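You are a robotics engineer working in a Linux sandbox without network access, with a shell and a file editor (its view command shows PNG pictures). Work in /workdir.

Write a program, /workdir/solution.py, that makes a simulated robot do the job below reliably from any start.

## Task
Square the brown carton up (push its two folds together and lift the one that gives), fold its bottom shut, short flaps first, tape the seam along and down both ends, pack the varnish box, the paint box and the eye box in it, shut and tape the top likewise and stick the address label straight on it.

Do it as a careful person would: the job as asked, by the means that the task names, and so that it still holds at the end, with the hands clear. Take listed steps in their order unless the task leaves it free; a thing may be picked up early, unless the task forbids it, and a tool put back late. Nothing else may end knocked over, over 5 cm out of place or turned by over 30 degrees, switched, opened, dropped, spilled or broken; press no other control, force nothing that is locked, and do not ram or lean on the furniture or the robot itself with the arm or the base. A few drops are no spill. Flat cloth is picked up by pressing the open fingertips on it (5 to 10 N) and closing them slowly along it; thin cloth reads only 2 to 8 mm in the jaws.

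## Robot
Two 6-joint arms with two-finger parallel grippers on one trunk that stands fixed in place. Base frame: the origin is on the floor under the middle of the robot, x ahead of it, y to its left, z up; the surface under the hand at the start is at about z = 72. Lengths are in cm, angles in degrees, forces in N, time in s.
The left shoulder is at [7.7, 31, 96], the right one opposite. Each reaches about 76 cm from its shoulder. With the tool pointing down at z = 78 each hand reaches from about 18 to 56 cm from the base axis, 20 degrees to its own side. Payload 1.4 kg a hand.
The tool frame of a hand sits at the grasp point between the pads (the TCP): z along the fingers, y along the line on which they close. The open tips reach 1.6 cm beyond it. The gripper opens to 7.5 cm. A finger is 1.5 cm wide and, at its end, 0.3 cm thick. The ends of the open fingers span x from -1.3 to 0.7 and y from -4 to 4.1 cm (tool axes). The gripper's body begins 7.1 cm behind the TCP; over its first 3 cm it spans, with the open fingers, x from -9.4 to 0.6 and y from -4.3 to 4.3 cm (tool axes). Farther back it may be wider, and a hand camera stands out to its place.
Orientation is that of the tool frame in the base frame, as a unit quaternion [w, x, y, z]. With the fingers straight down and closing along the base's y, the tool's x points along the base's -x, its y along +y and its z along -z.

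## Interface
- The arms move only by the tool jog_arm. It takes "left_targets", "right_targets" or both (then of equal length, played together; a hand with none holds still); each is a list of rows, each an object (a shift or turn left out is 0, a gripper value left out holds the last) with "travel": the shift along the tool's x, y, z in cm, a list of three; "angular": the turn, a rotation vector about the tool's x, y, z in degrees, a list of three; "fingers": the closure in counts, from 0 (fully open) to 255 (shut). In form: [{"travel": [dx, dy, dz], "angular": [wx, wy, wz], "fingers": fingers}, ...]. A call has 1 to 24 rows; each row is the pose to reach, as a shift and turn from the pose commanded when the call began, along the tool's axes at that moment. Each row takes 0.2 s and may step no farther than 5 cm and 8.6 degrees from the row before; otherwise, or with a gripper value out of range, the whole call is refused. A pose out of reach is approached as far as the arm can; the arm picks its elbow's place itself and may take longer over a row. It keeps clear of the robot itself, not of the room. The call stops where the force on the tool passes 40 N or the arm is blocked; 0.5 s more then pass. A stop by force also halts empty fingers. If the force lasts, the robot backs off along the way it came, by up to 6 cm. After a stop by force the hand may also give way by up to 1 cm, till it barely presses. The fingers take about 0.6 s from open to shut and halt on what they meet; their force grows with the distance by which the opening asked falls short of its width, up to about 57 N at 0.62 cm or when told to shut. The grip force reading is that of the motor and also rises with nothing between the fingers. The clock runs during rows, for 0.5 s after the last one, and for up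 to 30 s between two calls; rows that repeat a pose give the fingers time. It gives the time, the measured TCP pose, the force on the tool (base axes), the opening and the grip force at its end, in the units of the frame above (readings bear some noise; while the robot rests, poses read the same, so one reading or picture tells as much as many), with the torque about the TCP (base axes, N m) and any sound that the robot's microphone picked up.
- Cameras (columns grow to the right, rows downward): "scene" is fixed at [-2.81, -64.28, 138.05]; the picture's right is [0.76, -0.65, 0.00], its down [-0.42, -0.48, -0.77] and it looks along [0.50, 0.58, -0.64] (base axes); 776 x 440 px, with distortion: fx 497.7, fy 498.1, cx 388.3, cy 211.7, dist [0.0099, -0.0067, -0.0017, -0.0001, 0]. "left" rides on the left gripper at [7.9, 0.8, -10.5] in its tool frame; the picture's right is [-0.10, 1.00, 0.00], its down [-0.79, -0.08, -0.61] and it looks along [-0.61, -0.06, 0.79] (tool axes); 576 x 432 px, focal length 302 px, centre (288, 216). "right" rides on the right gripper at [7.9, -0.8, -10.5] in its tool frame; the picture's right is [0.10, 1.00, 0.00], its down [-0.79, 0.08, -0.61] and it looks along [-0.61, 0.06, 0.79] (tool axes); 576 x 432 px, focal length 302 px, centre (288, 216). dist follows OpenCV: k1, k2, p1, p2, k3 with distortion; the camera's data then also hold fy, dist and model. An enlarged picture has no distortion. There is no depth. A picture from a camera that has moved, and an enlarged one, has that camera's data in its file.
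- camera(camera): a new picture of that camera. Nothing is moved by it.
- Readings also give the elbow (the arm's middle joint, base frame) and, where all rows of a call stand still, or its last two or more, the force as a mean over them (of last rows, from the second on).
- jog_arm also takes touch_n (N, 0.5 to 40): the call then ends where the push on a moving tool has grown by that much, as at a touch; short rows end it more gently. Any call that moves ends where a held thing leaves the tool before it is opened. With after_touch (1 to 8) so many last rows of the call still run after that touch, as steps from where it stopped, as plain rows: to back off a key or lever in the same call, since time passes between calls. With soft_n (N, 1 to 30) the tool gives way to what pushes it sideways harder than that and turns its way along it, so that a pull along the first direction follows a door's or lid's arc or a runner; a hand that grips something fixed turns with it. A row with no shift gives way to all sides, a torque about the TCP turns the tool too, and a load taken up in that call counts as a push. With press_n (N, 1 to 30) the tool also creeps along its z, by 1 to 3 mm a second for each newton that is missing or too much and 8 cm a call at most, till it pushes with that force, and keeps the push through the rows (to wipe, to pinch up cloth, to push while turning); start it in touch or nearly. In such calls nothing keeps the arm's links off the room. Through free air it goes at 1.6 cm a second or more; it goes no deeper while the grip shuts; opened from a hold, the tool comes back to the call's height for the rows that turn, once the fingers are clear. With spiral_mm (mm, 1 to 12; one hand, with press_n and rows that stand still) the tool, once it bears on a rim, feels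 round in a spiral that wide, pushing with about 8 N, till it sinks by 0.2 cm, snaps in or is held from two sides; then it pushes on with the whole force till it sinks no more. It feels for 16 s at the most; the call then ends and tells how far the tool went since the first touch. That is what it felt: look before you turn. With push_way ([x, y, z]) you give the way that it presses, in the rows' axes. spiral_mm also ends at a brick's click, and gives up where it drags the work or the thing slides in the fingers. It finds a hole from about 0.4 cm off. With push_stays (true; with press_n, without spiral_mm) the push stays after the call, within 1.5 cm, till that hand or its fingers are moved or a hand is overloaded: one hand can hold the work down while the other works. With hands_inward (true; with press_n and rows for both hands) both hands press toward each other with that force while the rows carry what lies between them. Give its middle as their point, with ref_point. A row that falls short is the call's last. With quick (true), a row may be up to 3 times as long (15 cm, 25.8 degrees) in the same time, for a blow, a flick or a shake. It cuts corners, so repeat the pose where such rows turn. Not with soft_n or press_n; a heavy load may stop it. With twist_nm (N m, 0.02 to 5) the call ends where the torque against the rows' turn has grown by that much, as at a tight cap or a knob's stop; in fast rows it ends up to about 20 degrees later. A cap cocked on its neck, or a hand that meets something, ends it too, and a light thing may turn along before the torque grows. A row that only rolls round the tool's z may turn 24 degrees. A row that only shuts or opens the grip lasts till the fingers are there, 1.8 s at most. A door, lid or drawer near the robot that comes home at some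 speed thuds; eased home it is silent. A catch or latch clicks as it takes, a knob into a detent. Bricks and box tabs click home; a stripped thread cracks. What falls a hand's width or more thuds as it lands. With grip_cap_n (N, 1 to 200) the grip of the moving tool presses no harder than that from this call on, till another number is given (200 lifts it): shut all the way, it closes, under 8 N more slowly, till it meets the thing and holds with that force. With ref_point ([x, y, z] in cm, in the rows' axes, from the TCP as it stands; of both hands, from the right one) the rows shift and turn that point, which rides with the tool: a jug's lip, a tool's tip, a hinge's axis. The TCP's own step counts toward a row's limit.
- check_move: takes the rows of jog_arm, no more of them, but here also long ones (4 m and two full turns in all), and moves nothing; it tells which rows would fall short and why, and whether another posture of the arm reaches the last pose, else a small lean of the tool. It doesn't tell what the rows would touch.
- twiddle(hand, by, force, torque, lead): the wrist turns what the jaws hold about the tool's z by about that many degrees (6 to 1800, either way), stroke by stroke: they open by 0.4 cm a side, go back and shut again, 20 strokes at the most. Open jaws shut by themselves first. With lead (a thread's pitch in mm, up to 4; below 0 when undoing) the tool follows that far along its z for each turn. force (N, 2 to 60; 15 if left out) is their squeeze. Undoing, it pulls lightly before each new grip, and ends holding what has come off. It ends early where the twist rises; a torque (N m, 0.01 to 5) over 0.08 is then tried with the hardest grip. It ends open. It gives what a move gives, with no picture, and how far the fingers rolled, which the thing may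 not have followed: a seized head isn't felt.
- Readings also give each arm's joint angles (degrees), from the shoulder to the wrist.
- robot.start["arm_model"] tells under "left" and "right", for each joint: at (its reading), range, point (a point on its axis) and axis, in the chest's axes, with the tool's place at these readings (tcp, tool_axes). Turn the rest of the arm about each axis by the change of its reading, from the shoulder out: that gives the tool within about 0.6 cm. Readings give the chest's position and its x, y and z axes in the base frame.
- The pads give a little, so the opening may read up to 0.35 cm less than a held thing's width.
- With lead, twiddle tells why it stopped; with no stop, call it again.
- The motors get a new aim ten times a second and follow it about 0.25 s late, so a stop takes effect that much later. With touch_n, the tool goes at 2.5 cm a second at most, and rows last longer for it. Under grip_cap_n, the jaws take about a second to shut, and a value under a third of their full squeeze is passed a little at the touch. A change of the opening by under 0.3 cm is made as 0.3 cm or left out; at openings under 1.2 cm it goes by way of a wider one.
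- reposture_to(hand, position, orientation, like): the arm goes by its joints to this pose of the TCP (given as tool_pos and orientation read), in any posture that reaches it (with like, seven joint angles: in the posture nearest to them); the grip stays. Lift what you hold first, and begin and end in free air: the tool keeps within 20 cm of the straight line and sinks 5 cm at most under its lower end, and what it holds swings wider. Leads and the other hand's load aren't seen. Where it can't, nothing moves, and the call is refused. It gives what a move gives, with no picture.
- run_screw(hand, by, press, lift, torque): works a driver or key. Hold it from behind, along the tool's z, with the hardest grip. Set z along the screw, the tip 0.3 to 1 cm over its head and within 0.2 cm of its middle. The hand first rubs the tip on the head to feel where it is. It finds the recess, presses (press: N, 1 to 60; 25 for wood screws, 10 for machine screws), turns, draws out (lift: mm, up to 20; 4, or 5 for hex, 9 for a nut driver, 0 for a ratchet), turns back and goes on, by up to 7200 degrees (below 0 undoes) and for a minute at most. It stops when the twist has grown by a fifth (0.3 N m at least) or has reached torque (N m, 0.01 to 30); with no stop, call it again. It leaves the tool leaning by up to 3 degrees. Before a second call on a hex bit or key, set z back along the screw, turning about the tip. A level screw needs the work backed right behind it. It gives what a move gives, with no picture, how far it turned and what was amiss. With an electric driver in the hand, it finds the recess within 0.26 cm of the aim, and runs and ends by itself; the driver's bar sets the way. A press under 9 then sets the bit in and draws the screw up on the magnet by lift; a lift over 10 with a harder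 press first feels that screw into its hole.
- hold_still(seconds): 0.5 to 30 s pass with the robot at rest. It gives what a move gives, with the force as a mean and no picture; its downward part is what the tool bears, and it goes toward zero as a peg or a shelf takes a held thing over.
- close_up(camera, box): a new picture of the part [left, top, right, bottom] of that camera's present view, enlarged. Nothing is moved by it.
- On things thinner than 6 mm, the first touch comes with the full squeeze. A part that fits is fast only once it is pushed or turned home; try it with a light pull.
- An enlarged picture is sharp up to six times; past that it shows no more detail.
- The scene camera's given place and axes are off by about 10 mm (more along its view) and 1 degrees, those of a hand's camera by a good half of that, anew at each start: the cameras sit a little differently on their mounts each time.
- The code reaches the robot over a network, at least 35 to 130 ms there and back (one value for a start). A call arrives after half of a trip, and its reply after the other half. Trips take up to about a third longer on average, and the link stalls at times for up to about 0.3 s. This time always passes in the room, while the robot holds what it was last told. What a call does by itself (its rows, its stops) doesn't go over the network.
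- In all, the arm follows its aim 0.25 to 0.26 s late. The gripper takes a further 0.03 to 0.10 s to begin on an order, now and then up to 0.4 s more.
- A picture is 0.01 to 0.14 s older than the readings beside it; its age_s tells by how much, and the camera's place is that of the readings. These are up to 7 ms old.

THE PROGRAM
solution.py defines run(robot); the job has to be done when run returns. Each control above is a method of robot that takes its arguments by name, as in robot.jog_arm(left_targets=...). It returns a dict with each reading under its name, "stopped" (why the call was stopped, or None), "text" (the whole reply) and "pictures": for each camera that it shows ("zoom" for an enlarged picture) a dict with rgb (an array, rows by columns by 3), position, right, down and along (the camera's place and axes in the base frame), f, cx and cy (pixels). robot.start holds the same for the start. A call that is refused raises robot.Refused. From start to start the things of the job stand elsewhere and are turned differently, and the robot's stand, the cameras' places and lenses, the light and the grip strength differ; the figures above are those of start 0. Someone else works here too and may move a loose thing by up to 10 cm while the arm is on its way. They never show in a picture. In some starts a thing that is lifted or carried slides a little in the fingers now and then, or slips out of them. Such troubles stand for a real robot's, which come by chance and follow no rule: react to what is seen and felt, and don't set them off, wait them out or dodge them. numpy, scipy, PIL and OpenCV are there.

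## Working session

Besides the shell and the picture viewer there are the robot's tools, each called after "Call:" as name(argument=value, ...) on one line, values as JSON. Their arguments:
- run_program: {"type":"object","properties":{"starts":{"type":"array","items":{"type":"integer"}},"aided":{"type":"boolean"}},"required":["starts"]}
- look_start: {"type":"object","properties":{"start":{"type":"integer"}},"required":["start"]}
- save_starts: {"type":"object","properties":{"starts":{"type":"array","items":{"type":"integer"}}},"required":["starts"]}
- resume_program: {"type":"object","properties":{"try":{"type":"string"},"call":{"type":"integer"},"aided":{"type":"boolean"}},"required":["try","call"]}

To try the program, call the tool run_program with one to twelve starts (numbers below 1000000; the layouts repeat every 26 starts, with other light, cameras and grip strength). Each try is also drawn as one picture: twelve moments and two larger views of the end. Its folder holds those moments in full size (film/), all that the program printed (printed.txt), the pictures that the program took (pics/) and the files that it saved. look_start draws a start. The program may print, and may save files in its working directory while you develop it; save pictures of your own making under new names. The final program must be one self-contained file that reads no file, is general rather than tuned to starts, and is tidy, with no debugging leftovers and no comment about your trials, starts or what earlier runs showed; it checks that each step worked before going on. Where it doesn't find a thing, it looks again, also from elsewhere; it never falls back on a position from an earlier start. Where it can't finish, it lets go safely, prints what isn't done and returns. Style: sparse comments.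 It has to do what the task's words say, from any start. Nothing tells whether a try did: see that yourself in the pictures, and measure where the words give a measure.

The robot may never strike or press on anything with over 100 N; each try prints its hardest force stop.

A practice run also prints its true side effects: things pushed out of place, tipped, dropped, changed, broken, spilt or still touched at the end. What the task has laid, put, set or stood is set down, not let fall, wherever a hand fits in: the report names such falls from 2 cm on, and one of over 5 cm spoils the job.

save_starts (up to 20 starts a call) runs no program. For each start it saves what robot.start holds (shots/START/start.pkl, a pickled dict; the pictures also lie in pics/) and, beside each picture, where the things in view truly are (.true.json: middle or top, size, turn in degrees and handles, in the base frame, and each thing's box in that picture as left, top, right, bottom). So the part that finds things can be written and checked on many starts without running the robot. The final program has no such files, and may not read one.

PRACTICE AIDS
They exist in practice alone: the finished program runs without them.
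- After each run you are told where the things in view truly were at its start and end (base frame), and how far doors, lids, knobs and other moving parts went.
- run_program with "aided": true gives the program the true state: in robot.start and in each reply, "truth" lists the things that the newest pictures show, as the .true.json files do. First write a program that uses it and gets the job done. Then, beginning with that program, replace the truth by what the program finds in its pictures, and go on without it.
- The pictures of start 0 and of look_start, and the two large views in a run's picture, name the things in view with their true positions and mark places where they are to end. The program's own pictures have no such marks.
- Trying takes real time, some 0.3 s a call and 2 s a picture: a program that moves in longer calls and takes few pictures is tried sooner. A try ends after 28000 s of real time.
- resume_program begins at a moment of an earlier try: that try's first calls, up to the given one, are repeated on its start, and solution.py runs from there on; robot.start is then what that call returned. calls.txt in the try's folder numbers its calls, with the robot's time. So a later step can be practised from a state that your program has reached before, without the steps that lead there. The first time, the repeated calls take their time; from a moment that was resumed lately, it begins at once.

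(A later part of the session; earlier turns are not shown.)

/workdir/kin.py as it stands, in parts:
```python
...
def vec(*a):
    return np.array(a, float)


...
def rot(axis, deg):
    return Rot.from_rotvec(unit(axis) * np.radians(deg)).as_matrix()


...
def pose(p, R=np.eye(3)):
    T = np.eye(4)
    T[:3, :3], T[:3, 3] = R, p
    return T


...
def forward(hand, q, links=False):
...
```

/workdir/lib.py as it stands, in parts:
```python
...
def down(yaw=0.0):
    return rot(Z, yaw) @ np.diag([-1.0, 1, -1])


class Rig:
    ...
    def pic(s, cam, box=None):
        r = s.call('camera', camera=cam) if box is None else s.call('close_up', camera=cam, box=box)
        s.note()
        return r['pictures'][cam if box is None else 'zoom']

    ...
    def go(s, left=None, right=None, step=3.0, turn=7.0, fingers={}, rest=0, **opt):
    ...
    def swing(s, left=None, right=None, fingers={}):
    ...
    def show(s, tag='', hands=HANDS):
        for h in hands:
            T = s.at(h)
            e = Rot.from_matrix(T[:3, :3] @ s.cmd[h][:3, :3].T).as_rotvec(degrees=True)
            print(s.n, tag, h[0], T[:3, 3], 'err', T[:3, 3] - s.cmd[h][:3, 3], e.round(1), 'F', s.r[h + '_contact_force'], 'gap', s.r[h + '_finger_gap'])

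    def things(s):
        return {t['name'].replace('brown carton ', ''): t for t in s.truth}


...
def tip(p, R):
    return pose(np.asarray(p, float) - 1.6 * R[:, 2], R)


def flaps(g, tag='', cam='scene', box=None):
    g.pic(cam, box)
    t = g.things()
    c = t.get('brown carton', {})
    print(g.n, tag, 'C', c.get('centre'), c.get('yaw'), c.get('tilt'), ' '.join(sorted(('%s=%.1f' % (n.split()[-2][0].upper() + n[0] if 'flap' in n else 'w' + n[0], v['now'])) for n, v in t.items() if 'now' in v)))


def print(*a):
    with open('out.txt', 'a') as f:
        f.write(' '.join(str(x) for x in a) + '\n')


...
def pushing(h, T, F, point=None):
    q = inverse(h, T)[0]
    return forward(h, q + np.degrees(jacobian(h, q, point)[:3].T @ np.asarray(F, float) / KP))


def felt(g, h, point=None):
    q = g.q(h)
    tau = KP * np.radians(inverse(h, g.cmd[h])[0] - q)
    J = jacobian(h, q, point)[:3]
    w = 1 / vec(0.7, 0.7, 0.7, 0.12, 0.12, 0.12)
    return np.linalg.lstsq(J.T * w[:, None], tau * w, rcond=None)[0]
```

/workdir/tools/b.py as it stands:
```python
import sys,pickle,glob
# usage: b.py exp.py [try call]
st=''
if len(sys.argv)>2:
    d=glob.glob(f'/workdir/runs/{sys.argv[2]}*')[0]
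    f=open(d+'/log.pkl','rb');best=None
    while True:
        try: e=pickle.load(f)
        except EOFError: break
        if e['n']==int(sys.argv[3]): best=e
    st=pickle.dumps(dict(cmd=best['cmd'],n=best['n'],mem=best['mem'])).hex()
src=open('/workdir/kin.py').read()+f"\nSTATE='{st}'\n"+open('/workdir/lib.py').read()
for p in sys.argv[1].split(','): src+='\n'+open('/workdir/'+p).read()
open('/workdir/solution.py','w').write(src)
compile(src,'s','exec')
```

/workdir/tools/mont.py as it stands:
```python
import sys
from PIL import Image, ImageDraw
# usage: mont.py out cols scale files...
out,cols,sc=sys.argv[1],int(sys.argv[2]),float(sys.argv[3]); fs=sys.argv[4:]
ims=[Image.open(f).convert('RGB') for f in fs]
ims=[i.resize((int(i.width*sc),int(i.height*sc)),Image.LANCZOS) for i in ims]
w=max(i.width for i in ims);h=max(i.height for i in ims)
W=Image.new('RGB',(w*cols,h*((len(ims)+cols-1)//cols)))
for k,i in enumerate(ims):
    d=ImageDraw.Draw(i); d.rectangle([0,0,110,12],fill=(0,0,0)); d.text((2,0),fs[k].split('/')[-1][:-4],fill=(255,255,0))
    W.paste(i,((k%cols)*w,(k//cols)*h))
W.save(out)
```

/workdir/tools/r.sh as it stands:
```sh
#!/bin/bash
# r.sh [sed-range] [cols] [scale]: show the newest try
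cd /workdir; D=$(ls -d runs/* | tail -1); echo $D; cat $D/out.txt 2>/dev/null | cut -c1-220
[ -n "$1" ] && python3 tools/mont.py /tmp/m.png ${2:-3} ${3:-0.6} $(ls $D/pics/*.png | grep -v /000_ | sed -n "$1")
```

Call:
run_program(starts=[25], aided=true)

```text
start 25: the program crashed; ended at 61 s after 49 calls; force stops 0; side effects: none; picture: runs/009_start25/film.png
truly, at the start (base frame, cm): brown carton middle [38.8, -19.5, 72.2], turned -90.0 degrees; varnish box middle [27.7, -1.8, 74.1], turned -62.0 degrees; brown carton inside top [34.3, -19.5, 79.8], turned -90.0 degrees; paint box middle [38.4, -1.2, 73.6], turned -148.0 degrees; eye box middle [38.5, 21.2, 73.4], turned 71.0 degrees; address label middle [50.3, 7.0, 79.5], turned -90.0 degrees; brown carton left bottom flap middle [30.3, -16.5, 72.8], turned to 0.0 degrees (shut 90.0, open 0.0); brown carton front bottom flap middle [29.9, -19.5, 72.2], turned to 0.0 degrees (shut 90.0, open 0.0); brown carton left wall middle [38.8, -16.5, 72.8], turned to 2.0 degrees (shut 90.0, open 0.0); brown carton back bottom flap middle [29.9, -34.5, 73.1], turned to 0.0 degrees (shut 90.0, open 0.0); brown carton back wall middle [38.8, -34.5, 73.1], turned to 178.0 degrees (shut 90.0, open 0.0); brown carton left top flap middle [47.3, -16.5, 72.8], turned to 0.0 degrees (shut 90.0, open 0.0); brown carton right bottom flap middle [30.3, -37.5, 72.4], turned to -0.0 degrees (shut 90.0, open 0.0); brown carton front top flap middle [47.7, -19.5, 72.2], turned to 0.0 degrees (shut 90.0, open 0.0); brown carton right wall middle [38.8, -37.5, 72.4], turned to 2.0 degrees (shut 90.0, open 0.0); brown carton back top flap middle [47.7, -34.5, 73.1], turned to 0.0 degrees (shut 90.0, open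 0.0)
truly, at the end (base frame, cm): brown carton middle [35.4, -39.9, 72.2], turned -136.0 degrees; varnish box middle [27.7, -1.8, 74.1], turned -62.0 degrees; brown carton inside top [32.3, -36.7, 79.8], turned -136.0 degrees; paint box middle [38.4, -1.2, 73.6], turned -148.0 degrees; eye box middle [38.5, 21.2, 73.4], turned 71.0 degrees; address label middle [50.3, 7.0, 79.5], turned -90.0 degrees; brown carton front top flap middle [41.5, -46.3, 72.2], turned to 0.3 degrees (shut 90.0, open 0.0); brown carton left top flap middle [43.4, -43.9, 72.8], turned to -0.2 degrees (shut 90.0, open 0.0); brown carton back top flap middle [30.7, -56.7, 73.1], turned to 0.3 degrees (shut 90.0, open 0.0); brown carton left wall middle [37.5, -37.8, 72.8], turned to 2.0 degrees (shut 90.0, open 0.0); brown carton back wall middle [24.6, -50.3, 73.1], turned to 178.0 degrees (shut 90.0, open 0.0); red tape gun middle [39.4, -63.5, 74.9], turned 18.0 degrees; brown carton front bottom flap middle [29.2, -33.5, 72.2], turned to 0.2 degrees (shut 90.0, open 0.0); brown carton left bottom flap middle [31.7, -31.7, 72.8], turned to 0.2 degrees (shut 90.0, open 0.0); brown carton back bottom flap middle [18.4, -43.9, 73.1], turned to -0.7 degrees (shut 90.0, open 0.0); label feeder middle [52.9, 7.0, 75.7], turned -90.0 degrees
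truly, parts that move: brown carton left bottom flap turns from 90 (shut) to 0 (open) degrees: 0 at the start, 0 to 0.2 on the way, 0.2 at the end; brown carton front bottom flap turns from 90 (shut) to 0 (open) degrees: 0 at the start, 0 to 0.4 on the way, 0.2 at the end; brown carton left wall turns from 90 (shut) to 0 (open) degrees: 2 at the start, 2 to 2 on the way, 2 at the end; brown carton back bottom flap turns from 90 (shut) to 0 (open) degrees: 0 at the start, -1 to 0.1 on the way, -0.7 at the end; brown carton back wall turns from 90 (shut) to 0 (open) degrees: 178 at the start, 178 to 178 on the way, 178 at the end; brown carton left top flap turns from 90 (shut) to 0 (open) degrees: 0 at the start, -0.2 to 1.4 on the way, -0.2 at the end; brown carton right bottom flap turns from 90 (shut) to 0 (open) degrees: -0 at the start, -0 to 1.3 on the way, 0.8 at the end; brown carton front top flap turns from 90 (shut) to 0 (open) degrees: 0 at the start, -1.1 to 0.3 on the way, 0.3 at the end
Traceback (most recent call last):
  File "solution.py", line 255, in run
    g.swing(left=tip([38.8, -7.8, 80], RL), right=tip([38.8, -46.5, 80], RR), fingers=dict(left=255, right=255))
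    ~~~~~~~^^^^^^^^^^^^^^^^^^^^^^^^^^^^^^^^^^^^^^^^^^^^^^^^^^^^^^^^^^^^^^^^^^^^^^^^^^^^^^^^^^^^^^^^^^^^^^^^^^^^^
  File "solution.py", line 177, in swing
    return s.play({h: p[1:] for h, p in P.items()}, fingers)
           ~~~~~~^^^^^^^^^^^^^^^^^^^^^^^^^^^^^^^^^^^^^^^^^^^
  File "solution.py", line 148, in play
    r = s.call('jog_arm', **k, **opt)
  File "solution.py", line 107, in call
    r = getattr(s.robot, name)(**k)
Refused: row 1 steps farther than a row can; nothing moved
```

```bash
cd /workdir; tools/r.sh | sed 's/B[a-z]=[-0-9.]* //g; s/T[a-z]=[-0-9.]* //g; s/gap 0.0//'
```

```text
runs/009_start25
4 (10, 10, 5, 71.9) l [38.57 -7.95 74.37] err [0.35 2.43 0.49] [4.4 0.7 1. ] F [-1.4, 7.5, 5.5] 
4 (10, 10, 5, 71.9) r [ 38.68 -45.24  73.88] err [ 1.35 -2.62  0.55] [-5.  -2.3 -0.6] F [0.9, -5.3, 4.3] 
[ 0.71 -5.7  -5.97] [ 0.67  4.25 -3.5 ]
5  C [38.8, -18.9, 72.2] -90.0 0 wb=178.0 wl=2.0 wr=2.0
6 (10, 10, 15, 72) l [38.54 -9.63 74.6 ] err [ 0.01  7.47 -3.4 ] [15.8  2.9  3.4] F [-3.5, 15.3, 3.3] 
6 (10, 10, 15, 72) r [ 38.41 -44.82  73.86] err [ 3.35 -7.6  -0.17] [-16.8  -7.5  -0.3] F [-1.7, -14.0, 3.2] 
[  0.08 -13.07  -3.82] [ 0.14 13.87 -2.05]
7  C [38.9, -18.9, 72.2] -90.0 0 wb=178.0 wl=2.0 wr=2.0
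STOP 8 stopped in row 14 (left hand): the arm was blocked (hand on something outside); the commanded pose is now the measured one
8 (10, 10, 30, 72) l [38.12 -8.57 74.51] err [0. 0. 0.] [0. 0. 0.] F [-3.7, 4.7, -0.1] 
8 (10, 10, 30, 72) r [ 38.75 -45.33  73.87] err [0. 0. 0.] [0. 0. 0.] F [0.8, -2.1, 7.3] 
[-0.01  0.02  0.01] [ 0.09  0.01 -0.29]
9  C [38.9, -18.9, 72.2] -90.0 0 wb=178.0 wl=2.0 wr=2.0
STOP 10 stopped in row 22 (left hand): the arm was blocked (hand on something outside); the commanded pose is now the measured one
10 (10, 10, 30, 74) l [37.49 -7.86 74.5 ] err [0. 0. 0.] [0. 0. 0.] F [-2.6, 4.3, -0.2] 
10 (10, 10, 30, 74) r [ 37.44 -45.75  75.15] err [0. 0. 0.] [0. 0. 0.] F [1.5, -1.1, 1.9] 
[ 0.02 -0.1   0.03] [ 0.   -0.09 -0.  ]
11  C [37.9, -18.6, 72.2] -91.0 0 wb=178.0 wl=2.0 wr=2.0
12 (10, 10, 30, 77) l [ 37.94 -25.75  88.27] err [ 0.96 -0.14  1.89] [-4.2 -0.8  0.7] F [-2.7, 5.0, 0.6] 
12 (10, 10, 30, 77) r [ 31.9  -29.43  83.19] err [-0.56  1.08  1.49] [ 5.3  1.7 -0.2] F [1.1, -0.5, -1.3] 
[-0.06 -0.81 -3.51] [ 0.91 -1.36 -5.12]
13  C [37.9, -19.9, 72.2] -91.0 0 wb=178.0 wl=2.0 wr=2.0
20 (30, -10, 5, 71.9) l [ 37.56 -15.25  74.59] err [ 1.02 -0.67  0.81] [-3.3 -0.7  1.3] F [-2.5, 5.1, 3.0] 
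20 (30, -10, 5, 71.9) r [ 36.71 -48.55  74.51] err [ 0.57 -0.68  1.88] [ 0.  -1.6 -0.8] F [0.1, -4.4, 10.1] 
[-0.85  2.42 -0.21] [  2.19  -2.48 -13.66]
21  C [37.5, -25.3, 72.5] -85.0 2 wb=178.0 wl=2.0 wr=2.0
22 (30, -10, 15, 72) l [ 37.63 -15.53  74.84] err [ 1.24  4.45 -3.83] [8.3 3.1 5.3] F [1.4, 11.2, 1.0] 
22 (30, -10, 15, 72) r [ 36.51 -47.36  74.51] err [ 2.63 -4.93  2.6 ] [-10.1  -5.3  -1. ] F [0.1, -10.5, 9.2] 
[-1.22 -7.68  0.13] [  1.95   6.04 -14.91]
23  C [37.5, -25.3, 72.5] -85.0 2 wb=178.0 wl=2.0 wr=2.0
24 (30, -10, 30, 72) l [ 37.8  -17.85  76.31] err [  3.42   8.59 -10.98] [20.1  7.  12. ] F [-1.0, 20.8, -2.9] 
24 (30, -10, 30, 72) r [ 33.99 -41.51  74.98] err [ 4.04 -6.69  2.33] [-14.7  -8.3   1.2] F [0.7, -14.7, 17.1] 
[ -3.55 -14.75   4.68] [  1.49  14.15 -24.91]
25  C [36.7, -27.3, 73.3] -91.0 4 wb=178.0 wl=2.0 wr=2.0
26 (30, -10, 30, 74) l [ 37.57 -19.73  77.92] err [ 3.19  6.71 -9.37] [15.3  5.9 10.4] F [2.7, 13.7, -6.1] 
26 (30, -10, 30, 74) r [ 30.4  -37.81  76.18] err [ 0.15 -2.86  1.55] [-5.4  0.   0.8] F [0.0, -12.7, 10.4] 
[-4.09 -9.66  5.27] [  1.7    9.64 -16.7 ]
27  C [34.6, -29.0, 74.5] -102.0 6 wb=178.0 wl=2.0 wr=2.0
28 (30, -10, 30, 77) l [ 38.02 -24.29  83.76] err [ 3.64  2.15 -3.53] [2.5 0.3 7.2] F [2.9, 3.5, -4.3] 
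28 (30, -10, 30, 77) r [ 27.48 -34.02  78.93] err [-3.23  1.12  1.3 ] [ 4.1  7.7 -0.3] F [-3.5, -3.4, 0.6] 
[-6.03  3.96  3.76] [ 3.89  0.15 -6.7 ]
29  C [31.4, -31.2, 77.9] -129.0 25 wb=178.0 wl=2.0 wr=2.0
REACH left [ 64.61  88.65  13.76  80.04 107.8   63.67] -115.86144770001329
REACH left [ 65.67  88.42  14.05  73.24 105.51  65.31] -2.3986874375918887
36 (-10, 20, 5, 71.9) l [31.83 -1.62 79.25] err [ 3.21 16.98  6.52] [-4.  -0.5  0.7] F [0.7, -2.6, 0.0] 
36 (-10, 20, 5, 71.9) r [ 36.89 -44.42  80.98] err [ 2.33 18.3   7.48] [ 4.5  0.8 -0.3] F [-0.4, -1.0, 1.1] 
[-10.35   2.86 -10.9 ] [-15.31 -22.57  21.05]
37  C [35.4, -39.9, 72.2] -136.0 0 wb=178.0 wl=2.0 wr=2.0
REACH left [ 67.3   85.44  15.58  59.05 101.39  67.79] -2.3478732428338844
38 (-10, 20, 15, 72) l [32.04 -7.92 82.31] err [ 3.42 17.98  6.61] [-2.9  0.3  0.6] F [0.2, -0.3, -0.8] 
38 (-10, 20, 15, 72) r [ 36.21 -38.33  83.16] err [ 2.49 18.16  8.13] [ 4.6  0.4 -0.2] F [1.3, -0.9, -0.1] 
[ -1.34 -12.65 -44.12] [-16.95 -47.71  34.99]
39  C [35.4, -39.9, 72.2] -136.0 0 wb=178.0 wl=2.0 wr=2.0
REACH left [69.74 80.97 17.88 37.77 95.21 71.52] -2.133314185190841
REACH right [-49.22  78.96  47.51 103.84  50.79 -47.33] -15.839037152342513
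40 (-10, 20, 30, 72) l [ 31.06 -17.    90.88] err [ 3.67 18.56  7.22] [-2.9  0.1  0.8] F [0.6, 0.8, -1.6] 
40 (-10, 20, 30, 72) r [ 35.47 -31.32  88.03] err [ 2.45 17.75  8.68] [ 5.1  1.  -0.5] F [-3.3, 2.5, 2.0] 
[ 16.46 -80.4  -84.75] [ -13.91 -100.35   37.87]
41  C [35.4, -39.9, 72.2] -136.0 0 wb=178.0 wl=2.0 wr=2.0
REACH left [69.74 80.97 17.88 37.77 95.21 71.52] -2.133314185190841
REACH right [-49.22  76.67  46.6  106.49  50.79 -47.33] -18.489362070070314
42 (-10, 20, 30, 74) l [ 31.05 -17.02  90.9 ] err [ 3.66 18.54  7.24] [-2.9  0.1  0.8] F [1.4, -0.7, -1.2] 
42 (-10, 20, 30, 74) r [ 35.52 -31.45  89.57] err [ 2.23 17.92  8.06] [ 6.3  2.4 -0.5] F [-0.8, 0.6, -2.5] 
[ 16.35 -80.32 -84.68] [ -11.33 -104.49   38.14]
43  C [35.4, -39.9, 72.2] -136.0 0 wb=178.0 wl=2.0 wr=2.0
REACH left [69.74 80.97 17.88 37.77 95.21 71.52] -2.133314185190841
REACH right [-49.22  73.98  43.67 111.21  50.79 -47.33] -23.2126911482178
44 (-10, 20, 30, 77) l [ 31.05 -17.03  90.91] err [ 3.66 18.53  7.25] [-2.8 -0.   0.8] F [0.9, 0.1, -0.9] 
44 (-10, 20, 30, 77) r [ 35.99 -31.69  91.58] err [ 2.32 18.13  6.79] [ 6.6  2.4 -0.4] F [0.3, -0.4, -1.7] 
[ 16.35 -80.32 -84.68] [ -11.61 -107.58   41.38]
45  C [35.4, -39.9, 72.2] -136.0 0 wb=178.0 wl=2.0 wr=2.0
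REACH left [ 66.49  86.93  14.82  66.14 103.45  66.55] -2.3825041665973004
REACH left [ 64.5   88.38  13.76  80.27 107.81  63.56] -113.72107616465814
REACH right [-56.56  86.77  18.23  83.33  66.55 -55.64] -2.0854559038259026
REACH left [ 64.5   83.16  13.76  85.48 107.81  63.56] -117.26577760030239
REACH right [-56.56  82.34  13.76  92.24  66.55 -55.64] -5.734374542420198
```

```bash
cd /workdir
cat >> lib.py <<'E'


def cframe(g):
    t = g.things()['brown carton']
    a = t['yaw'] + 90
    return pose([t['centre'][0], t['centre'][1], 72], rot(Z, a))
E
cat > exp/e1.py <<'E'
def run(robot):
    g = Rig(robot)
    C = cframe(g) if 'brown carton' in g.things() else None
    g.pic('right'); C = cframe(g); print(C)
    # slide
    g.swing(right=C @ tip([0, -8, 8], down()), left=pose([30, 15, 98], down()))
    g.go(right=pushing('right', C @ tip([0, -8, 0.8], down()), [0, 0, -8]))
    D = pose([38, -17, 72])
    g.go(right=pushing('right', D @ tip([0, -8, 0.8], down()), [0, -3, -8]), step=1.5, turn=3)
    g.go(right=D @ tip([0, -8, 15], down()))
    g.pic('right'); C = cframe(g); print(C, g.things().get('red tape gun'))
    RL, RR = rot(X, -50) @ rot(Y, -12) @ down(0), rot(X, 50) @ rot(Y, -12) @ down(0)
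    g.swing(left=C @ tip([0, 13, 8], RL), right=C @ tip([0, -28, 8], RR), fingers=dict(left=255, right=255))
    g.go(left=C @ tip([0, 12, -0.3], RL), right=C @ tip([0, -27, 0.5], RR), rest=1)
    g.pic('left'); g.pic('right')
    ey = C[:3, 1]
    for F, z in [(2, 0.5), (8, 0.5), (15, 0.5), (22, 0.5), (28, 0.5), (28, 2), (28, 5)]:
        g.go(left=pushing('left', C @ tip([0, 10.5, 0], RL), -F * ey - 2 * Z), right=pushing('right', C @ tip([0, -25.5, z], RR), F * ey), step=1, turn=3, rest=1)
        g.show((F, z)); print(felt(g, 'left'), felt(g, 'right')); flaps(g, cam='right')
        if F == 8: g.pic('left', [230, 140, 350, 230]); g.pic('right', [230, 140, 350, 230])
        if g.things()['right wall']['now'] > 5: return
E
python3 tools/b.py exp/e1.py
```

```text
(no output)
```

Call:
run_program(starts=[9], aided=true)

```text
start 9: the program crashed; ended at 0 s after 1 calls; force stops 0; side effects: none; picture: runs/010_start9/film.png
truly, at the start (base frame, cm): varnish box middle [36.5, 29.6, 74.1], turned -94.0 degrees; brown carton inside top [45.1, -6.5, 79.8], turned -122.0 degrees; paint box middle [41.8, 12.4, 73.6], turned -89.0 degrees; eye box middle [48.6, 26.8, 73.4], turned 93.0 degrees; address label middle [51.1, 12.8, 79.5], turned -108.0 degrees; brown carton back bottom flap middle [33.4, -16.8, 73.1], turned to 0.0 degrees (shut 90.0, open 0.0); brown carton right bottom flap middle [32.1, -19.6, 72.4], turned to -0.0 degrees (shut 90.0, open 0.0); brown carton back wall middle [40.9, -21.5, 73.1], turned to 178.0 degrees (shut 90.0, open 0.0); brown carton front bottom flap middle [41.4, -4.1, 72.2], turned to 0.0 degrees (shut 90.0, open 0.0); brown carton right wall middle [39.3, -24.1, 72.4], turned to 2.0 degrees (shut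 90.0, open 0.0); brown carton left bottom flap middle [43.3, -1.8, 72.8], turned to 0.0 degrees (shut 90.0, open 0.0); brown carton left wall middle [50.5, -6.3, 72.8], turned to 2.0 degrees (shut 90.0, open 0.0); brown carton back top flap middle [48.5, -26.3, 73.1], turned to 0.0 degrees (shut 90.0, open 0.0); brown carton right top flap middle [46.5, -28.6, 72.4], turned to -0.0 degrees (shut 90.0, open 0.0); brown carton front top flap middle [56.4, -13.6, 72.2], turned to 0.0 degrees (shut 90.0, open 0.0); label feeder middle [53.5, 12.0, 75.7], turned -108.0 degrees
truly, at the end (base frame, cm): varnish box middle [36.5, 29.6, 74.1], turned -94.0 degrees; brown carton inside top [45.1, -6.5, 79.8], turned -122.0 degrees; paint box middle [41.8, 12.4, 73.6], turned -89.0 degrees; eye box middle [48.6, 26.8, 73.4], turned 93.0 degrees; address label middle [51.1, 12.8, 79.5], turned -108.0 degrees; brown carton back bottom flap middle [33.4, -16.8, 73.1], turned to 0.0 degrees (shut 90.0, open 0.0); brown carton right bottom flap middle [32.1, -19.6, 72.4], turned to -0.0 degrees (shut 90.0, open 0.0); brown carton back wall middle [40.9, -21.5, 73.1], turned to 178.0 degrees (shut 90.0, open 0.0); brown carton front bottom flap middle [41.4, -4.1, 72.2], turned to 0.0 degrees (shut 90.0, open 0.0); brown carton right wall middle [39.3, -24.1, 72.4], turned to 2.0 degrees (shut 90.0, open 0.0); brown carton left bottom flap middle [43.3, -1.8, 72.8], turned to 0.0 degrees (shut 90.0, open 0.0); brown carton left wall middle [50.5, -6.3, 72.8], turned to 2.0 degrees (shut 90.0, open 0.0); brown carton back top flap middle [48.5, -26.3, 73.1], turned to 0.0 degrees (shut 90.0, open 0.0); brown carton right top flap middle [46.5, -28.6, 72.4], turned to -0.0 degrees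 (shut 90.0, open 0.0); brown carton front top flap middle [56.4, -13.6, 72.2], turned to 0.0 degrees (shut 90.0, open 0.0); label feeder middle [53.5, 12.0, 75.7], turned -108.0 degrees
truly, parts that move: brown carton back bottom flap turns from 90 (shut) to 0 (open) degrees: 0 at the start, 0 to 0 on the way, 0 at the end; brown carton right bottom flap turns from 90 (shut) to 0 (open) degrees: -0 at the start, -0 to -0 on the way, -0 at the end; brown carton back wall turns from 90 (shut) to 0 (open) degrees: 178 at the start, 178 to 178 on the way, 178 at the end; brown carton front bottom flap turns from 90 (shut) to 0 (open) degrees: 0 at the start, 0 to 0 on the way, 0 at the end; brown carton right wall turns from 90 (shut) to 0 (open) degrees: 2 at the start, 2 to 2 on the way, 2 at the end; brown carton left bottom flap turns from 90 (shut) to 0 (open) degrees: 0 at the start, 0 to 0 on the way, 0 at the end; brown carton left wall turns from 90 (shut) to 0 (open) degrees: 2 at the start, 2 to 2 on the way, 2 at the end; brown carton back top flap turns from 90 (shut) to 0 (open) degrees: 0 at the start, 0 to 0 on the way, 0 at the end
Traceback (most recent call last):
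  File "solution.py", line 260, in run
    g.pic('right'); C = cframe(g); print(C)
                        ~~~~~~^^^
  File "solution.py", line 253, in cframe
    t = g.things()['brown carton']
        ~~~~~~~~~~^^^^^^^^^^^^^^^^
KeyError: 'brown carton'
```

```bash
cd /workdir; tools/r.sh '3,4p;6,8p;$p' 3 0.8| sed 's/B[a-z]=[-0-9.]* //g; s/T[a-z]=[-0-9.]* //g; s/gap 0.0//'
```

```text
runs/010_start9
```

View /tmp/m.png

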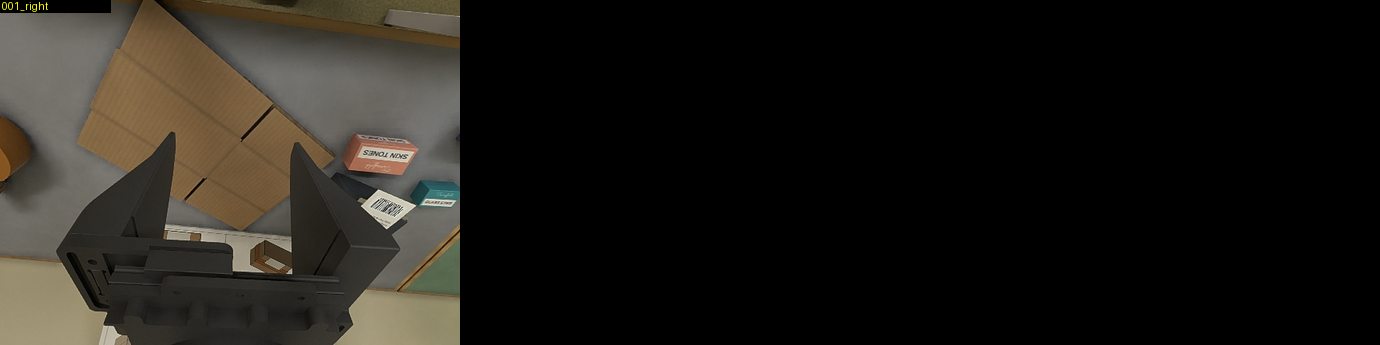

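```bash
cd /workdir; python3 - <<'E'
import sys; sys.path.insert(0,'/workdir/tools')
from vt import *
for s in range(0,26,2):
    d=pickle.load(open(f'shots/{s}/start.pkl','rb'))
    o=[]
    for h in ['left','right']:
        p=d['pictures'][h];R=Rot.from_quat(d[h+'_orientation'],scalar_first=True).as_matrix()
        o.append(f"{R.T@(p['position']-d[h+'_tool_pos'])} {R.T@p['along']} f{p['f']} {p['rgb'].shape[1]} {'dist' in p}")
    print(s,*o,d['pictures']['scene']['rgb'].shape[:2])
E
python3 - <<'E'
s=open('/workdir/lib.py').read()
s=s[:s.index('def cframe')]+'''def cframe(g):
    t = g.things()['inside']
    R = rot(Z, t['yaw'] + 90)
    return pose(vec(t['top'][0], t['top'][1], 72) + 4.5 * R[:, 0], R)
'''
open('/workdir/lib.py','w').write(s)
E
python3 tools/b.py exp/e1.py
```

```text
0 [  7.95   0.59 -10.37] [-0.61 -0.06  0.79] f301.7 576 False [  7.91  -0.85 -10.55] [-0.61  0.06  0.79] f301.7 576 False (440, 776)
2 [  7.98   0.68 -10.43] [-0.61 -0.06  0.79] f301.7 576 False [  7.93  -0.82 -10.54] [-0.61  0.06  0.79] f301.7 576 False (440, 776)
4 [  7.96   0.86 -10.39] [-0.61 -0.06  0.79] f301.7 576 False [  7.97  -0.76 -10.55] [-0.61  0.06  0.79] f301.7 576 False (440, 776)
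6 [  7.8    0.73 -10.38] [-0.61 -0.06  0.79] f301.7 576 False [  7.87  -0.77 -10.56] [-0.61  0.06  0.79] f301.7 576 False (440, 776)
8 [  8.06   0.84 -10.38] [-0.61 -0.06  0.79] f301.7 576 False [  7.97  -0.8  -10.56] [-0.61  0.06  0.79] f301.7 576 False (440, 776)
10 [  8.04   0.7  -10.37] [-0.61 -0.06  0.79] f301.7 576 False [  7.92  -0.81 -10.56] [-0.61  0.06  0.79] f301.7 576 False (440, 776)
12 [  8.02   0.9  -10.37] [-0.61 -0.06  0.79] f301.7 576 False [  7.96  -0.77 -10.56] [-0.61  0.06  0.79] f301.7 576 False (440, 776)
14 [  7.92   0.68 -10.39] [-0.61 -0.06  0.79] f301.7 576 False [  7.89  -0.79 -10.55] [-0.61  0.06  0.79] f301.7 576 False (440, 776)
16 [  8.02   0.82 -10.42] [-0.61 -0.06  0.79] f301.7 576 False [  7.94  -0.77 -10.53] [-0.61  0.06  0.79] f301.7 576 False (440, 776)
18 [  8.07   0.7  -10.38] [-0.61 -0.06  0.79] f301.7 576 False [  7.97  -0.81 -10.58] [-0.61  0.06  0.79] f301.7 576 False (440, 776)
20 [  7.79   0.79 -10.38] [-0.61 -0.06  0.79] f301.7 576 False [  7.94  -0.76 -10.55] [-0.61  0.06  0.79] f301.7 576 False (440, 776)
22 [  7.86   0.66 -10.38] [-0.61 -0.06  0.79] f301.7 576 False [  7.9   -0.77 -10.53] [-0.61  0.06  0.79] f301.7 576 False (440, 776)
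24 [  8.01   0.91 -10.4 ] [-0.61 -0.06  0.79] f301.7 576 False [  7.94  -0.77 -10.56] [-0.61  0.06  0.79] f301.7 576 False (440, 776)
```

Call:
run_program(starts=[9], aided=true)

```text
start 9: the program ran to its end; ended at 24 s after 26 calls; force stops 1, the hardest at 61 N; side effects: none; picture: runs/011_start9/film.png
truly, at the start (base frame, cm): varnish box middle [36.5, 29.6, 74.1], turned -94.0 degrees; brown carton inside top [45.1, -6.5, 79.8], turned -122.0 degrees; paint box middle [41.8, 12.4, 73.6], turned -89.0 degrees; eye box middle [48.6, 26.8, 73.4], turned 93.0 degrees; address label middle [51.1, 12.8, 79.5], turned -108.0 degrees; brown carton back bottom flap middle [33.4, -16.8, 73.1], turned to 0.0 degrees (shut 90.0, open 0.0); brown carton right bottom flap middle [32.1, -19.6, 72.4], turned to -0.0 degrees (shut 90.0, open 0.0); brown carton back wall middle [40.9, -21.5, 73.1], turned to 178.0 degrees (shut 90.0, open 0.0); brown carton front bottom flap middle [41.4, -4.1, 72.2], turned to 0.0 degrees (shut 90.0, open 0.0); brown carton right wall middle [39.3, -24.1, 72.4], turned to 2.0 degrees (shut 90.0, open 0.0); brown carton left bottom flap middle [43.3, -1.8, 72.8], turned to 0.0 degrees (shut 90.0, open 0.0); brown carton left wall middle [50.5, -6.3, 72.8], turned to 2.0 degrees (shut 90.0, open 0.0); brown carton back top flap middle [48.5, -26.3, 73.1], turned to 0.0 degrees (shut 90.0, open 0.0); brown carton right top flap middle [46.5, -28.6, 72.4], turned to -0.0 degrees (shut 90.0, open 0.0); brown carton front top flap middle [56.4, -13.6, 72.2], turned to 0.0 degrees (shut 90.0, open 0.0); label feeder middle [53.5, 12.0, 75.7], turned -108.0 degrees
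truly, at the end (base frame, cm): brown carton middle [40.2, -16.3, 72.2], turned -95.0 degrees; varnish box middle [36.5, 29.6, 74.1], turned -94.0 degrees; brown carton inside top [35.7, -15.9, 79.8], turned -95.0 degrees; paint box middle [41.8, 12.4, 73.6], turned -89.0 degrees; eye box middle [48.6, 26.8, 73.4], turned 93.0 degrees; address label middle [51.1, 12.8, 79.5], turned -108.0 degrees; brown carton left wall middle [40.4, -13.3, 72.8], turned to 2.0 degrees (shut 90.0, open 0.0); brown carton left bottom flap middle [32.0, -12.5, 72.8], turned to 0.0 degrees (shut 90.0, open 0.0); brown carton front bottom flap middle [31.3, -15.5, 72.2], turned to 0.0 degrees (shut 90.0, open 0.0); brown carton back wall middle [38.8, -31.3, 73.1], turned to 178.0 degrees (shut 90.0, open 0.0); brown carton right wall middle [38.5, -34.3, 72.4], turned to 2.0 degrees (shut 90.0, open 0.0); brown carton back bottom flap middle [29.9, -30.4, 73.1], turned to 0.0 degrees (shut 90.0, open 0.0); brown carton left top flap middle [48.9, -14.1, 72.8], turned to 0.0 degrees (shut 90.0, open 0.0); brown carton right bottom flap middle [30.0, -33.5, 72.4], turned to -0.0 degrees (shut 90.0, open 0.0); brown carton front top flap middle [49.0, -17.1, 72.2], turned to 0.0 degrees (shut 90.0, open 0.0); brown carton back top flap middle [47.6, -32.1, 73.1], turned to 0.0 degrees (shut 90.0, open 0.0)
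truly, parts that move: brown carton back bottom flap turns from 90 (shut) to 0 (open) degrees: 0 at the start, 0 to 0 on the way, 0 at the end; brown carton right bottom flap turns from 90 (shut) to 0 (open) degrees: -0 at the start, -0 to -0 on the way, -0 at the end; brown carton back wall turns from 90 (shut) to 0 (open) degrees: 178 at the start, 178 to 178 on the way, 178 at the end; brown carton front bottom flap turns from 90 (shut) to 0 (open) degrees: 0 at the start, 0 to 0 on the way, 0 at the end; brown carton right wall turns from 90 (shut) to 0 (open) degrees: 2 at the start, 2 to 2 on the way, 2 at the end; brown carton left bottom flap turns from 90 (shut) to 0 (open) degrees: 0 at the start, 0 to 0 on the way, 0 at the end; brown carton left wall turns from 90 (shut) to 0 (open) degrees: 2 at the start, 2 to 2 on the way, 2 at the end; brown carton back top flap turns from 90 (shut) to 0 (open) degrees: 0 at the start, 0 to 0 on the way, 0 at the end
```

```bash
cd /workdir; tools/r.sh '3,4p;6,8p;$p' 3 0.8| sed 's/B[a-z]=[-0-9.]* //g; s/T[a-z]=[-0-9.]* //g; s/gap 0.0//'
```

```text
runs/011_start9
[[ 0.85  0.53  0.   48.92]
 [-0.53  0.85  0.   -8.88]
 [ 0.    0.    1.   72.  ]
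 [ 0.    0.    0.    1.  ]]
[[  0.99   0.1    0.    40.38]
 [ -0.1    0.99   0.   -15.47]
 [  0.     0.     1.    72.  ]
 [  0.     0.     0.     1.  ]] None
STOP 8 stopped in row 3 (left hand): the force on the tool passed its limit at 61 N (the readings are from after the stop); the commanded pose is now the measured one
11 (2, 0.5) l [40.77 -3.35 73.77] err [0.09 0.58 1.31] [-0.4  0.6  0.3] F [-2.5, 4.5, 5.8] 
11 (2, 0.5) r [ 37.58 -42.27  75.24] err [ 0.49 -1.06  1.45] [-1.4 -1.4 -0.3] F [-1.6, -2.4, 5.3] 
[ 1.15 -7.46 -5.99] [ 1.8   5.57 -6.08]
12  C [40.3, -15.5, 72.2] -96.0 0 wb=178.0 wl=2.0 wr=2.0
13 (8, 0.5) l [40.41 -5.27 74.44] err [0.26 0.57 0.55] [0.7 0.1 1.1] F [-1.3, 2.0, 2.6] 
13 (8, 0.5) r [ 37.65 -40.26  75.92] err [ 1.04 -1.28  1.19] [-2.4 -3.2 -0.1] F [-0.2, -0.4, 4.5] 
[-0.07 -4.68 -2.44] [ 0.46  6.12 -4.84]
14  C [40.2, -16.2, 72.2] -96.0 0 wb=178.0 wl=2.0 wr=2.0
17 (15, 0.5) l [39.43 -7.45 75.73] err [0.09 0.52 0.13] [0.9 0.4 1. ] F [-1.1, 0.9, 0.9] 
17 (15, 0.5) r [ 37.19 -37.81  76.95] err [ 1.08 -1.2   0.98] [-2.5 -3.8 -0.3] F [0.5, -1.4, 2.4] 
[-0.25 -3.06 -1.  ] [-0.12  6.33 -3.77]
18  C [40.2, -16.3, 72.2] -95.0 0 wb=178.0 wl=2.0 wr=2.0
19 (22, 0.5) l [38.24 -9.42 77.08] err [-0.09  0.54 -0.26] [1.3 1.  1. ] F [-1.6, 0.8, 0.0] 
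19 (22, 0.5) r [ 36.45 -35.49  77.83] err [ 0.75 -1.02  0.52] [-2.3 -2.3 -0. ] F [1.2, -2.7, 0.3] 
[-0.28 -2.36 -0.11] [ 0.32  5.93 -2.36]
20  C [40.2, -16.3, 72.2] -95.0 0 wb=178.0 wl=2.0 wr=2.0
21 (28, 0.5) l [ 37.28 -11.06  78.38] err [-0.03  0.48 -0.47] [1.2 0.8 1.3] F [0.2, 0.5, -0.9] 
21 (28, 0.5) r [ 36.66 -34.4   78.94] err [ 1.22 -1.58  0.43] [-3.8 -4.4 -0.4] F [1.5, -2.9, 1.3] 
[-0.6  -1.1   0.44] [-0.54  8.87 -2.12]
22  C [40.2, -16.3, 72.2] -95.0 0 wb=178.0 wl=2.0 wr=2.0
23 (28, 2) l [ 37.28 -11.07  78.39] err [-0.03  0.47 -0.46] [1.1 0.8 1.2] F [0.4, 0.3, -2.0] 
23 (28, 2) r [ 35.79 -33.38  79.91] err [ 0.2  -0.46 -0.13] [-1.3 -0.8  0.1] F [1.3, -1.8, -1.7] 
[-0.6  -1.1   0.44] [ 0.13  2.58 -0.05]
24  C [40.2, -16.3, 72.2] -95.0 0 wb=178.0 wl=2.0 wr=2.0
25 (28, 5) l [ 37.28 -11.08  78.4 ] err [-0.03  0.46 -0.45] [1.1 0.8 1.2] F [0.5, 0.5, -0.8] 
25 (28, 5) r [ 35.91 -33.35  83.01] err [ 0.03 -0.24 -0.09] [-0.8 -0.2  0.4] F [0.9, -1.9, -1.8] 
[-0.62 -1.05  0.43] [ 0.55  1.42 -0.17]
26  C [40.2, -16.3, 72.2] -95.0 0 wb=178.0 wl=2.0 wr=2.0
```

View /tmp/m.png

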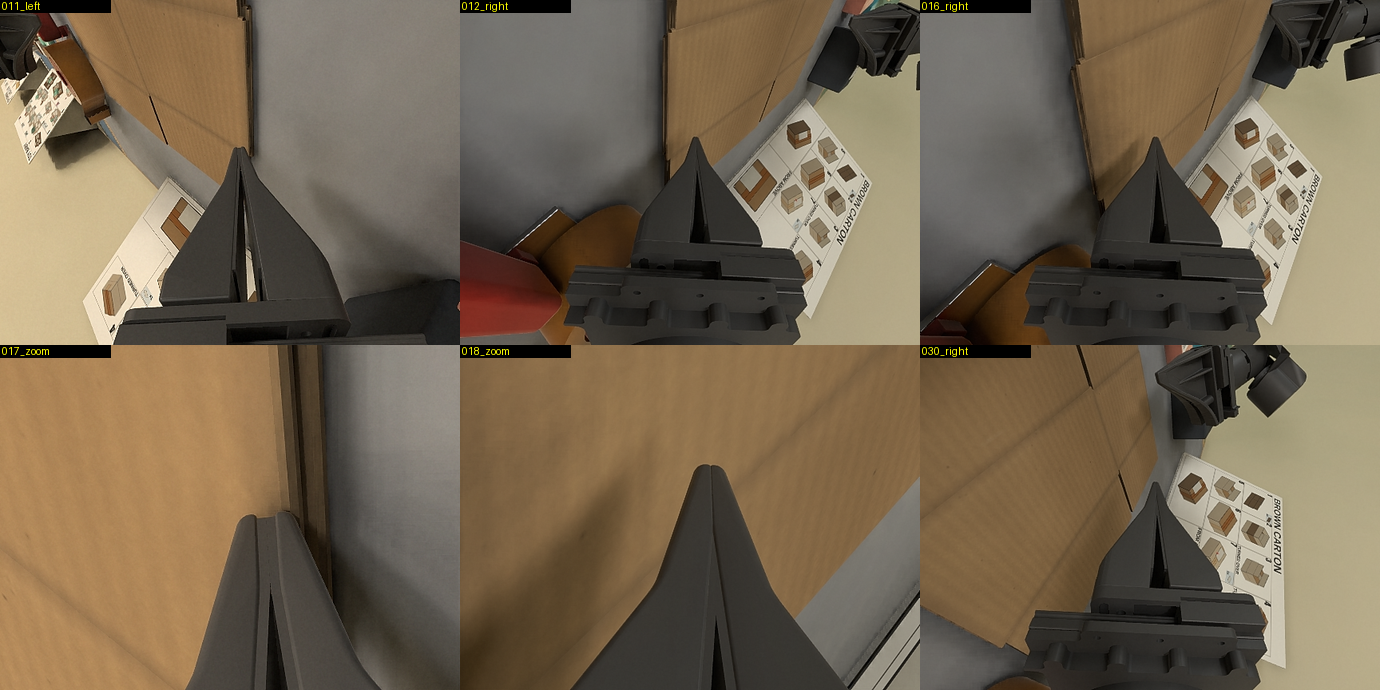

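```bash
cd /workdir; python3 - <<'E'
import sys; sys.path.insert(0,'/workdir/tools')
from vt import *
for s in range(1,26,2):
    d=pickle.load(open(f'shots/{s}/start.pkl','rb'))
    print(s,[(d['pictures'][h]['f'],d['pictures'][h]['rgb'].shape[1],d['pictures'][h].get('dist',''), d['pictures'][h].get('model','')) for h in ['left','right']],end=';')
E
cat > exp/e1.py <<'E'
def run(robot):
    g = Rig(robot)
    for aL, aR in [(12, 12)]:
        RL, RR = rot(X, -aL) @ rot(Y, -15) @ down(0), rot(X, aR) @ rot(Y, -15) @ down(0)
        g.swing(left=tip([38.8, -7.8, 80], RL), right=tip([38.8, -46.5, 80], RR), fingers=dict(left=255, right=255))
        x, y = 38.8, -9
        g.go(left=tip([x, y+1.7, 71.7], RL), right=tip([x, y-37, 71.8], RR), rest=1)
        for F, z in [(5, 71.9), (15, 72), (21, 72), (21, 73), (21, 74.5), (21, 76), (21, 78), (25, 78)]:
            g.go(left=pushing('left', tip([x, y+1, 72], RL), [0, -F, -4]), right=pushing('right', tip([x, y-35.7, z], RR), [0, F, 0]), step=1, turn=3, rest=1)
            g.show((aL, aR, F, z)); print(felt(g, 'left'), felt(g, 'right')); flaps(g, cam='right')
            if F == 21 and z in (72, 76): g.pic('left', [230, 140, 350, 230]); g.pic('right', [230, 140, 350, 230])
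            if g.things()['right wall']['now'] > 5: return
E
python3 tools/b.py exp/e1.py
```

```text
1 [(301.7, 576, '', ''), (301.7, 576, '', '')];3 [(301.7, 576, '', ''), (301.7, 576, '', '')];5 [(301.7, 576, '', ''), (301.7, 576, '', '')];7 [(301.7, 576, '', ''), (301.7, 576, '', '')];9 [(301.7, 576, '', ''), (301.7, 576, '', '')];11 [(301.7, 576, '', ''), (301.7, 576, '', '')];13 [(301.7, 576, '', ''), (301.7, 576, '', '')];15 [(301.7, 576, '', ''), (301.7, 576, '', '')];17 [(301.7, 576, '', ''), (301.7, 576, '', '')];19 [(301.7, 576, '', ''), (301.7, 576, '', '')];21 [(301.7, 576, '', ''), (301.7, 576, '', '')];23 [(301.7, 576, '', ''), (301.7, 576, '', '')];25 [(301.7, 576, '', ''), (301.7, 576, '', '')];
```

Call:
run_program(starts=[25], aided=true)

```text
start 25: the program ran to its end; ended at 16 s after 22 calls; force stops 0; side effects: order carton right is still touched; order carton left is still touched; picture: runs/012_start25/film.png
truly, at the start (base frame, cm): brown carton middle [38.8, -19.5, 72.2], turned -90.0 degrees; varnish box middle [27.7, -1.8, 74.1], turned -62.0 degrees; brown carton inside top [34.3, -19.5, 79.8], turned -90.0 degrees; paint box middle [38.4, -1.2, 73.6], turned -148.0 degrees; eye box middle [38.5, 21.2, 73.4], turned 71.0 degrees; address label middle [50.3, 7.0, 79.5], turned -90.0 degrees; brown carton left bottom flap middle [30.3, -16.5, 72.8], turned to 0.0 degrees (shut 90.0, open 0.0); brown carton front bottom flap middle [29.9, -19.5, 72.2], turned to 0.0 degrees (shut 90.0, open 0.0); brown carton left wall middle [38.8, -16.5, 72.8], turned to 2.0 degrees (shut 90.0, open 0.0); brown carton back bottom flap middle [29.9, -34.5, 73.1], turned to 0.0 degrees (shut 90.0, open 0.0); brown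 carton back wall middle [38.8, -34.5, 73.1], turned to 178.0 degrees (shut 90.0, open 0.0); brown carton left top flap middle [47.3, -16.5, 72.8], turned to 0.0 degrees (shut 90.0, open 0.0); brown carton right bottom flap middle [30.3, -37.5, 72.4], turned to -0.0 degrees (shut 90.0, open 0.0); brown carton front top flap middle [47.7, -19.5, 72.2], turned to 0.0 degrees (shut 90.0, open 0.0); brown carton right wall middle [38.8, -37.5, 72.4], turned to 2.0 degrees (shut 90.0, open 0.0); brown carton back top flap middle [47.7, -34.5, 73.1], turned to 0.0 degrees (shut 90.0, open 0.0)
truly, at the end (base frame, cm): brown carton middle [38.5, -17.2, 73.8], turned -91.0 degrees; varnish box middle [27.6, -1.2, 74.1], turned -63.0 degrees; brown carton inside top [34.1, -15.9, 81.4], turned -91.0 degrees; paint box middle [38.4, -1.2, 73.6], turned -148.0 degrees; eye box middle [38.5, 21.2, 73.4], turned 71.0 degrees; address label middle [50.3, 7.0, 79.5], turned -90.0 degrees; brown carton left wall middle [38.6, -14.2, 74.0], turned to 2.0 degrees (shut 90.0, open 0.0); brown carton right wall middle [38.1, -35.0, 76.9], turned to 2.0 degrees (shut 90.0, open 0.0); brown carton back wall middle [38.1, -31.9, 77.1], turned to 178.0 degrees (shut 90.0, open 0.0); brown carton left top flap middle [47.1, -14.4, 74.0], turned to 0.0 degrees (shut 90.0, open 0.0); brown carton left bottom flap middle [30.1, -14.0, 74.0], turned to 0.0 degrees (shut 90.0, open 0.0); brown carton right bottom flap middle [29.6, -34.8, 76.9], turned to -0.0 degrees (shut 90.0, open 0.0); brown carton front top flap middle [47.4, -17.5, 73.8], turned to 0.0 degrees (shut 90.0, open 0.0); brown carton front bottom flap middle [29.6, -17.0, 73.8], turned to 0.0 degrees (shut 90.0, open 0.0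); brown carton back bottom flap middle [29.3, -31.7, 77.1], turned to 0.0 degrees (shut 90.0, open 0.0); brown carton back top flap middle [47.0, -32.1, 77.1], turned to 0.0 degrees (shut 90.0, open 0.0)
truly, parts that move: brown carton left bottom flap turns from 90 (shut) to 0 (open) degrees: 0 at the start, 0 to 0 on the way, 0 at the end; brown carton front bottom flap turns from 90 (shut) to 0 (open) degrees: 0 at the start, 0 to 0 on the way, 0 at the end; brown carton left wall turns from 90 (shut) to 0 (open) degrees: 2 at the start, 2 to 2 on the way, 2 at the end; brown carton back bottom flap turns from 90 (shut) to 0 (open) degrees: 0 at the start, 0 to 0 on the way, 0 at the end; brown carton back wall turns from 90 (shut) to 0 (open) degrees: 178 at the start, 178 to 178 on the way, 178 at the end; brown carton left top flap turns from 90 (shut) to 0 (open) degrees: 0 at the start, 0 to 0 on the way, 0 at the end; brown carton right bottom flap turns from 90 (shut) to 0 (open) degrees: -0 at the start, -0 to -0 on the way, -0 at the end; brown carton front top flap turns from 90 (shut) to 0 (open) degrees: 0 at the start, 0 to 0 on the way, 0 at the end
```

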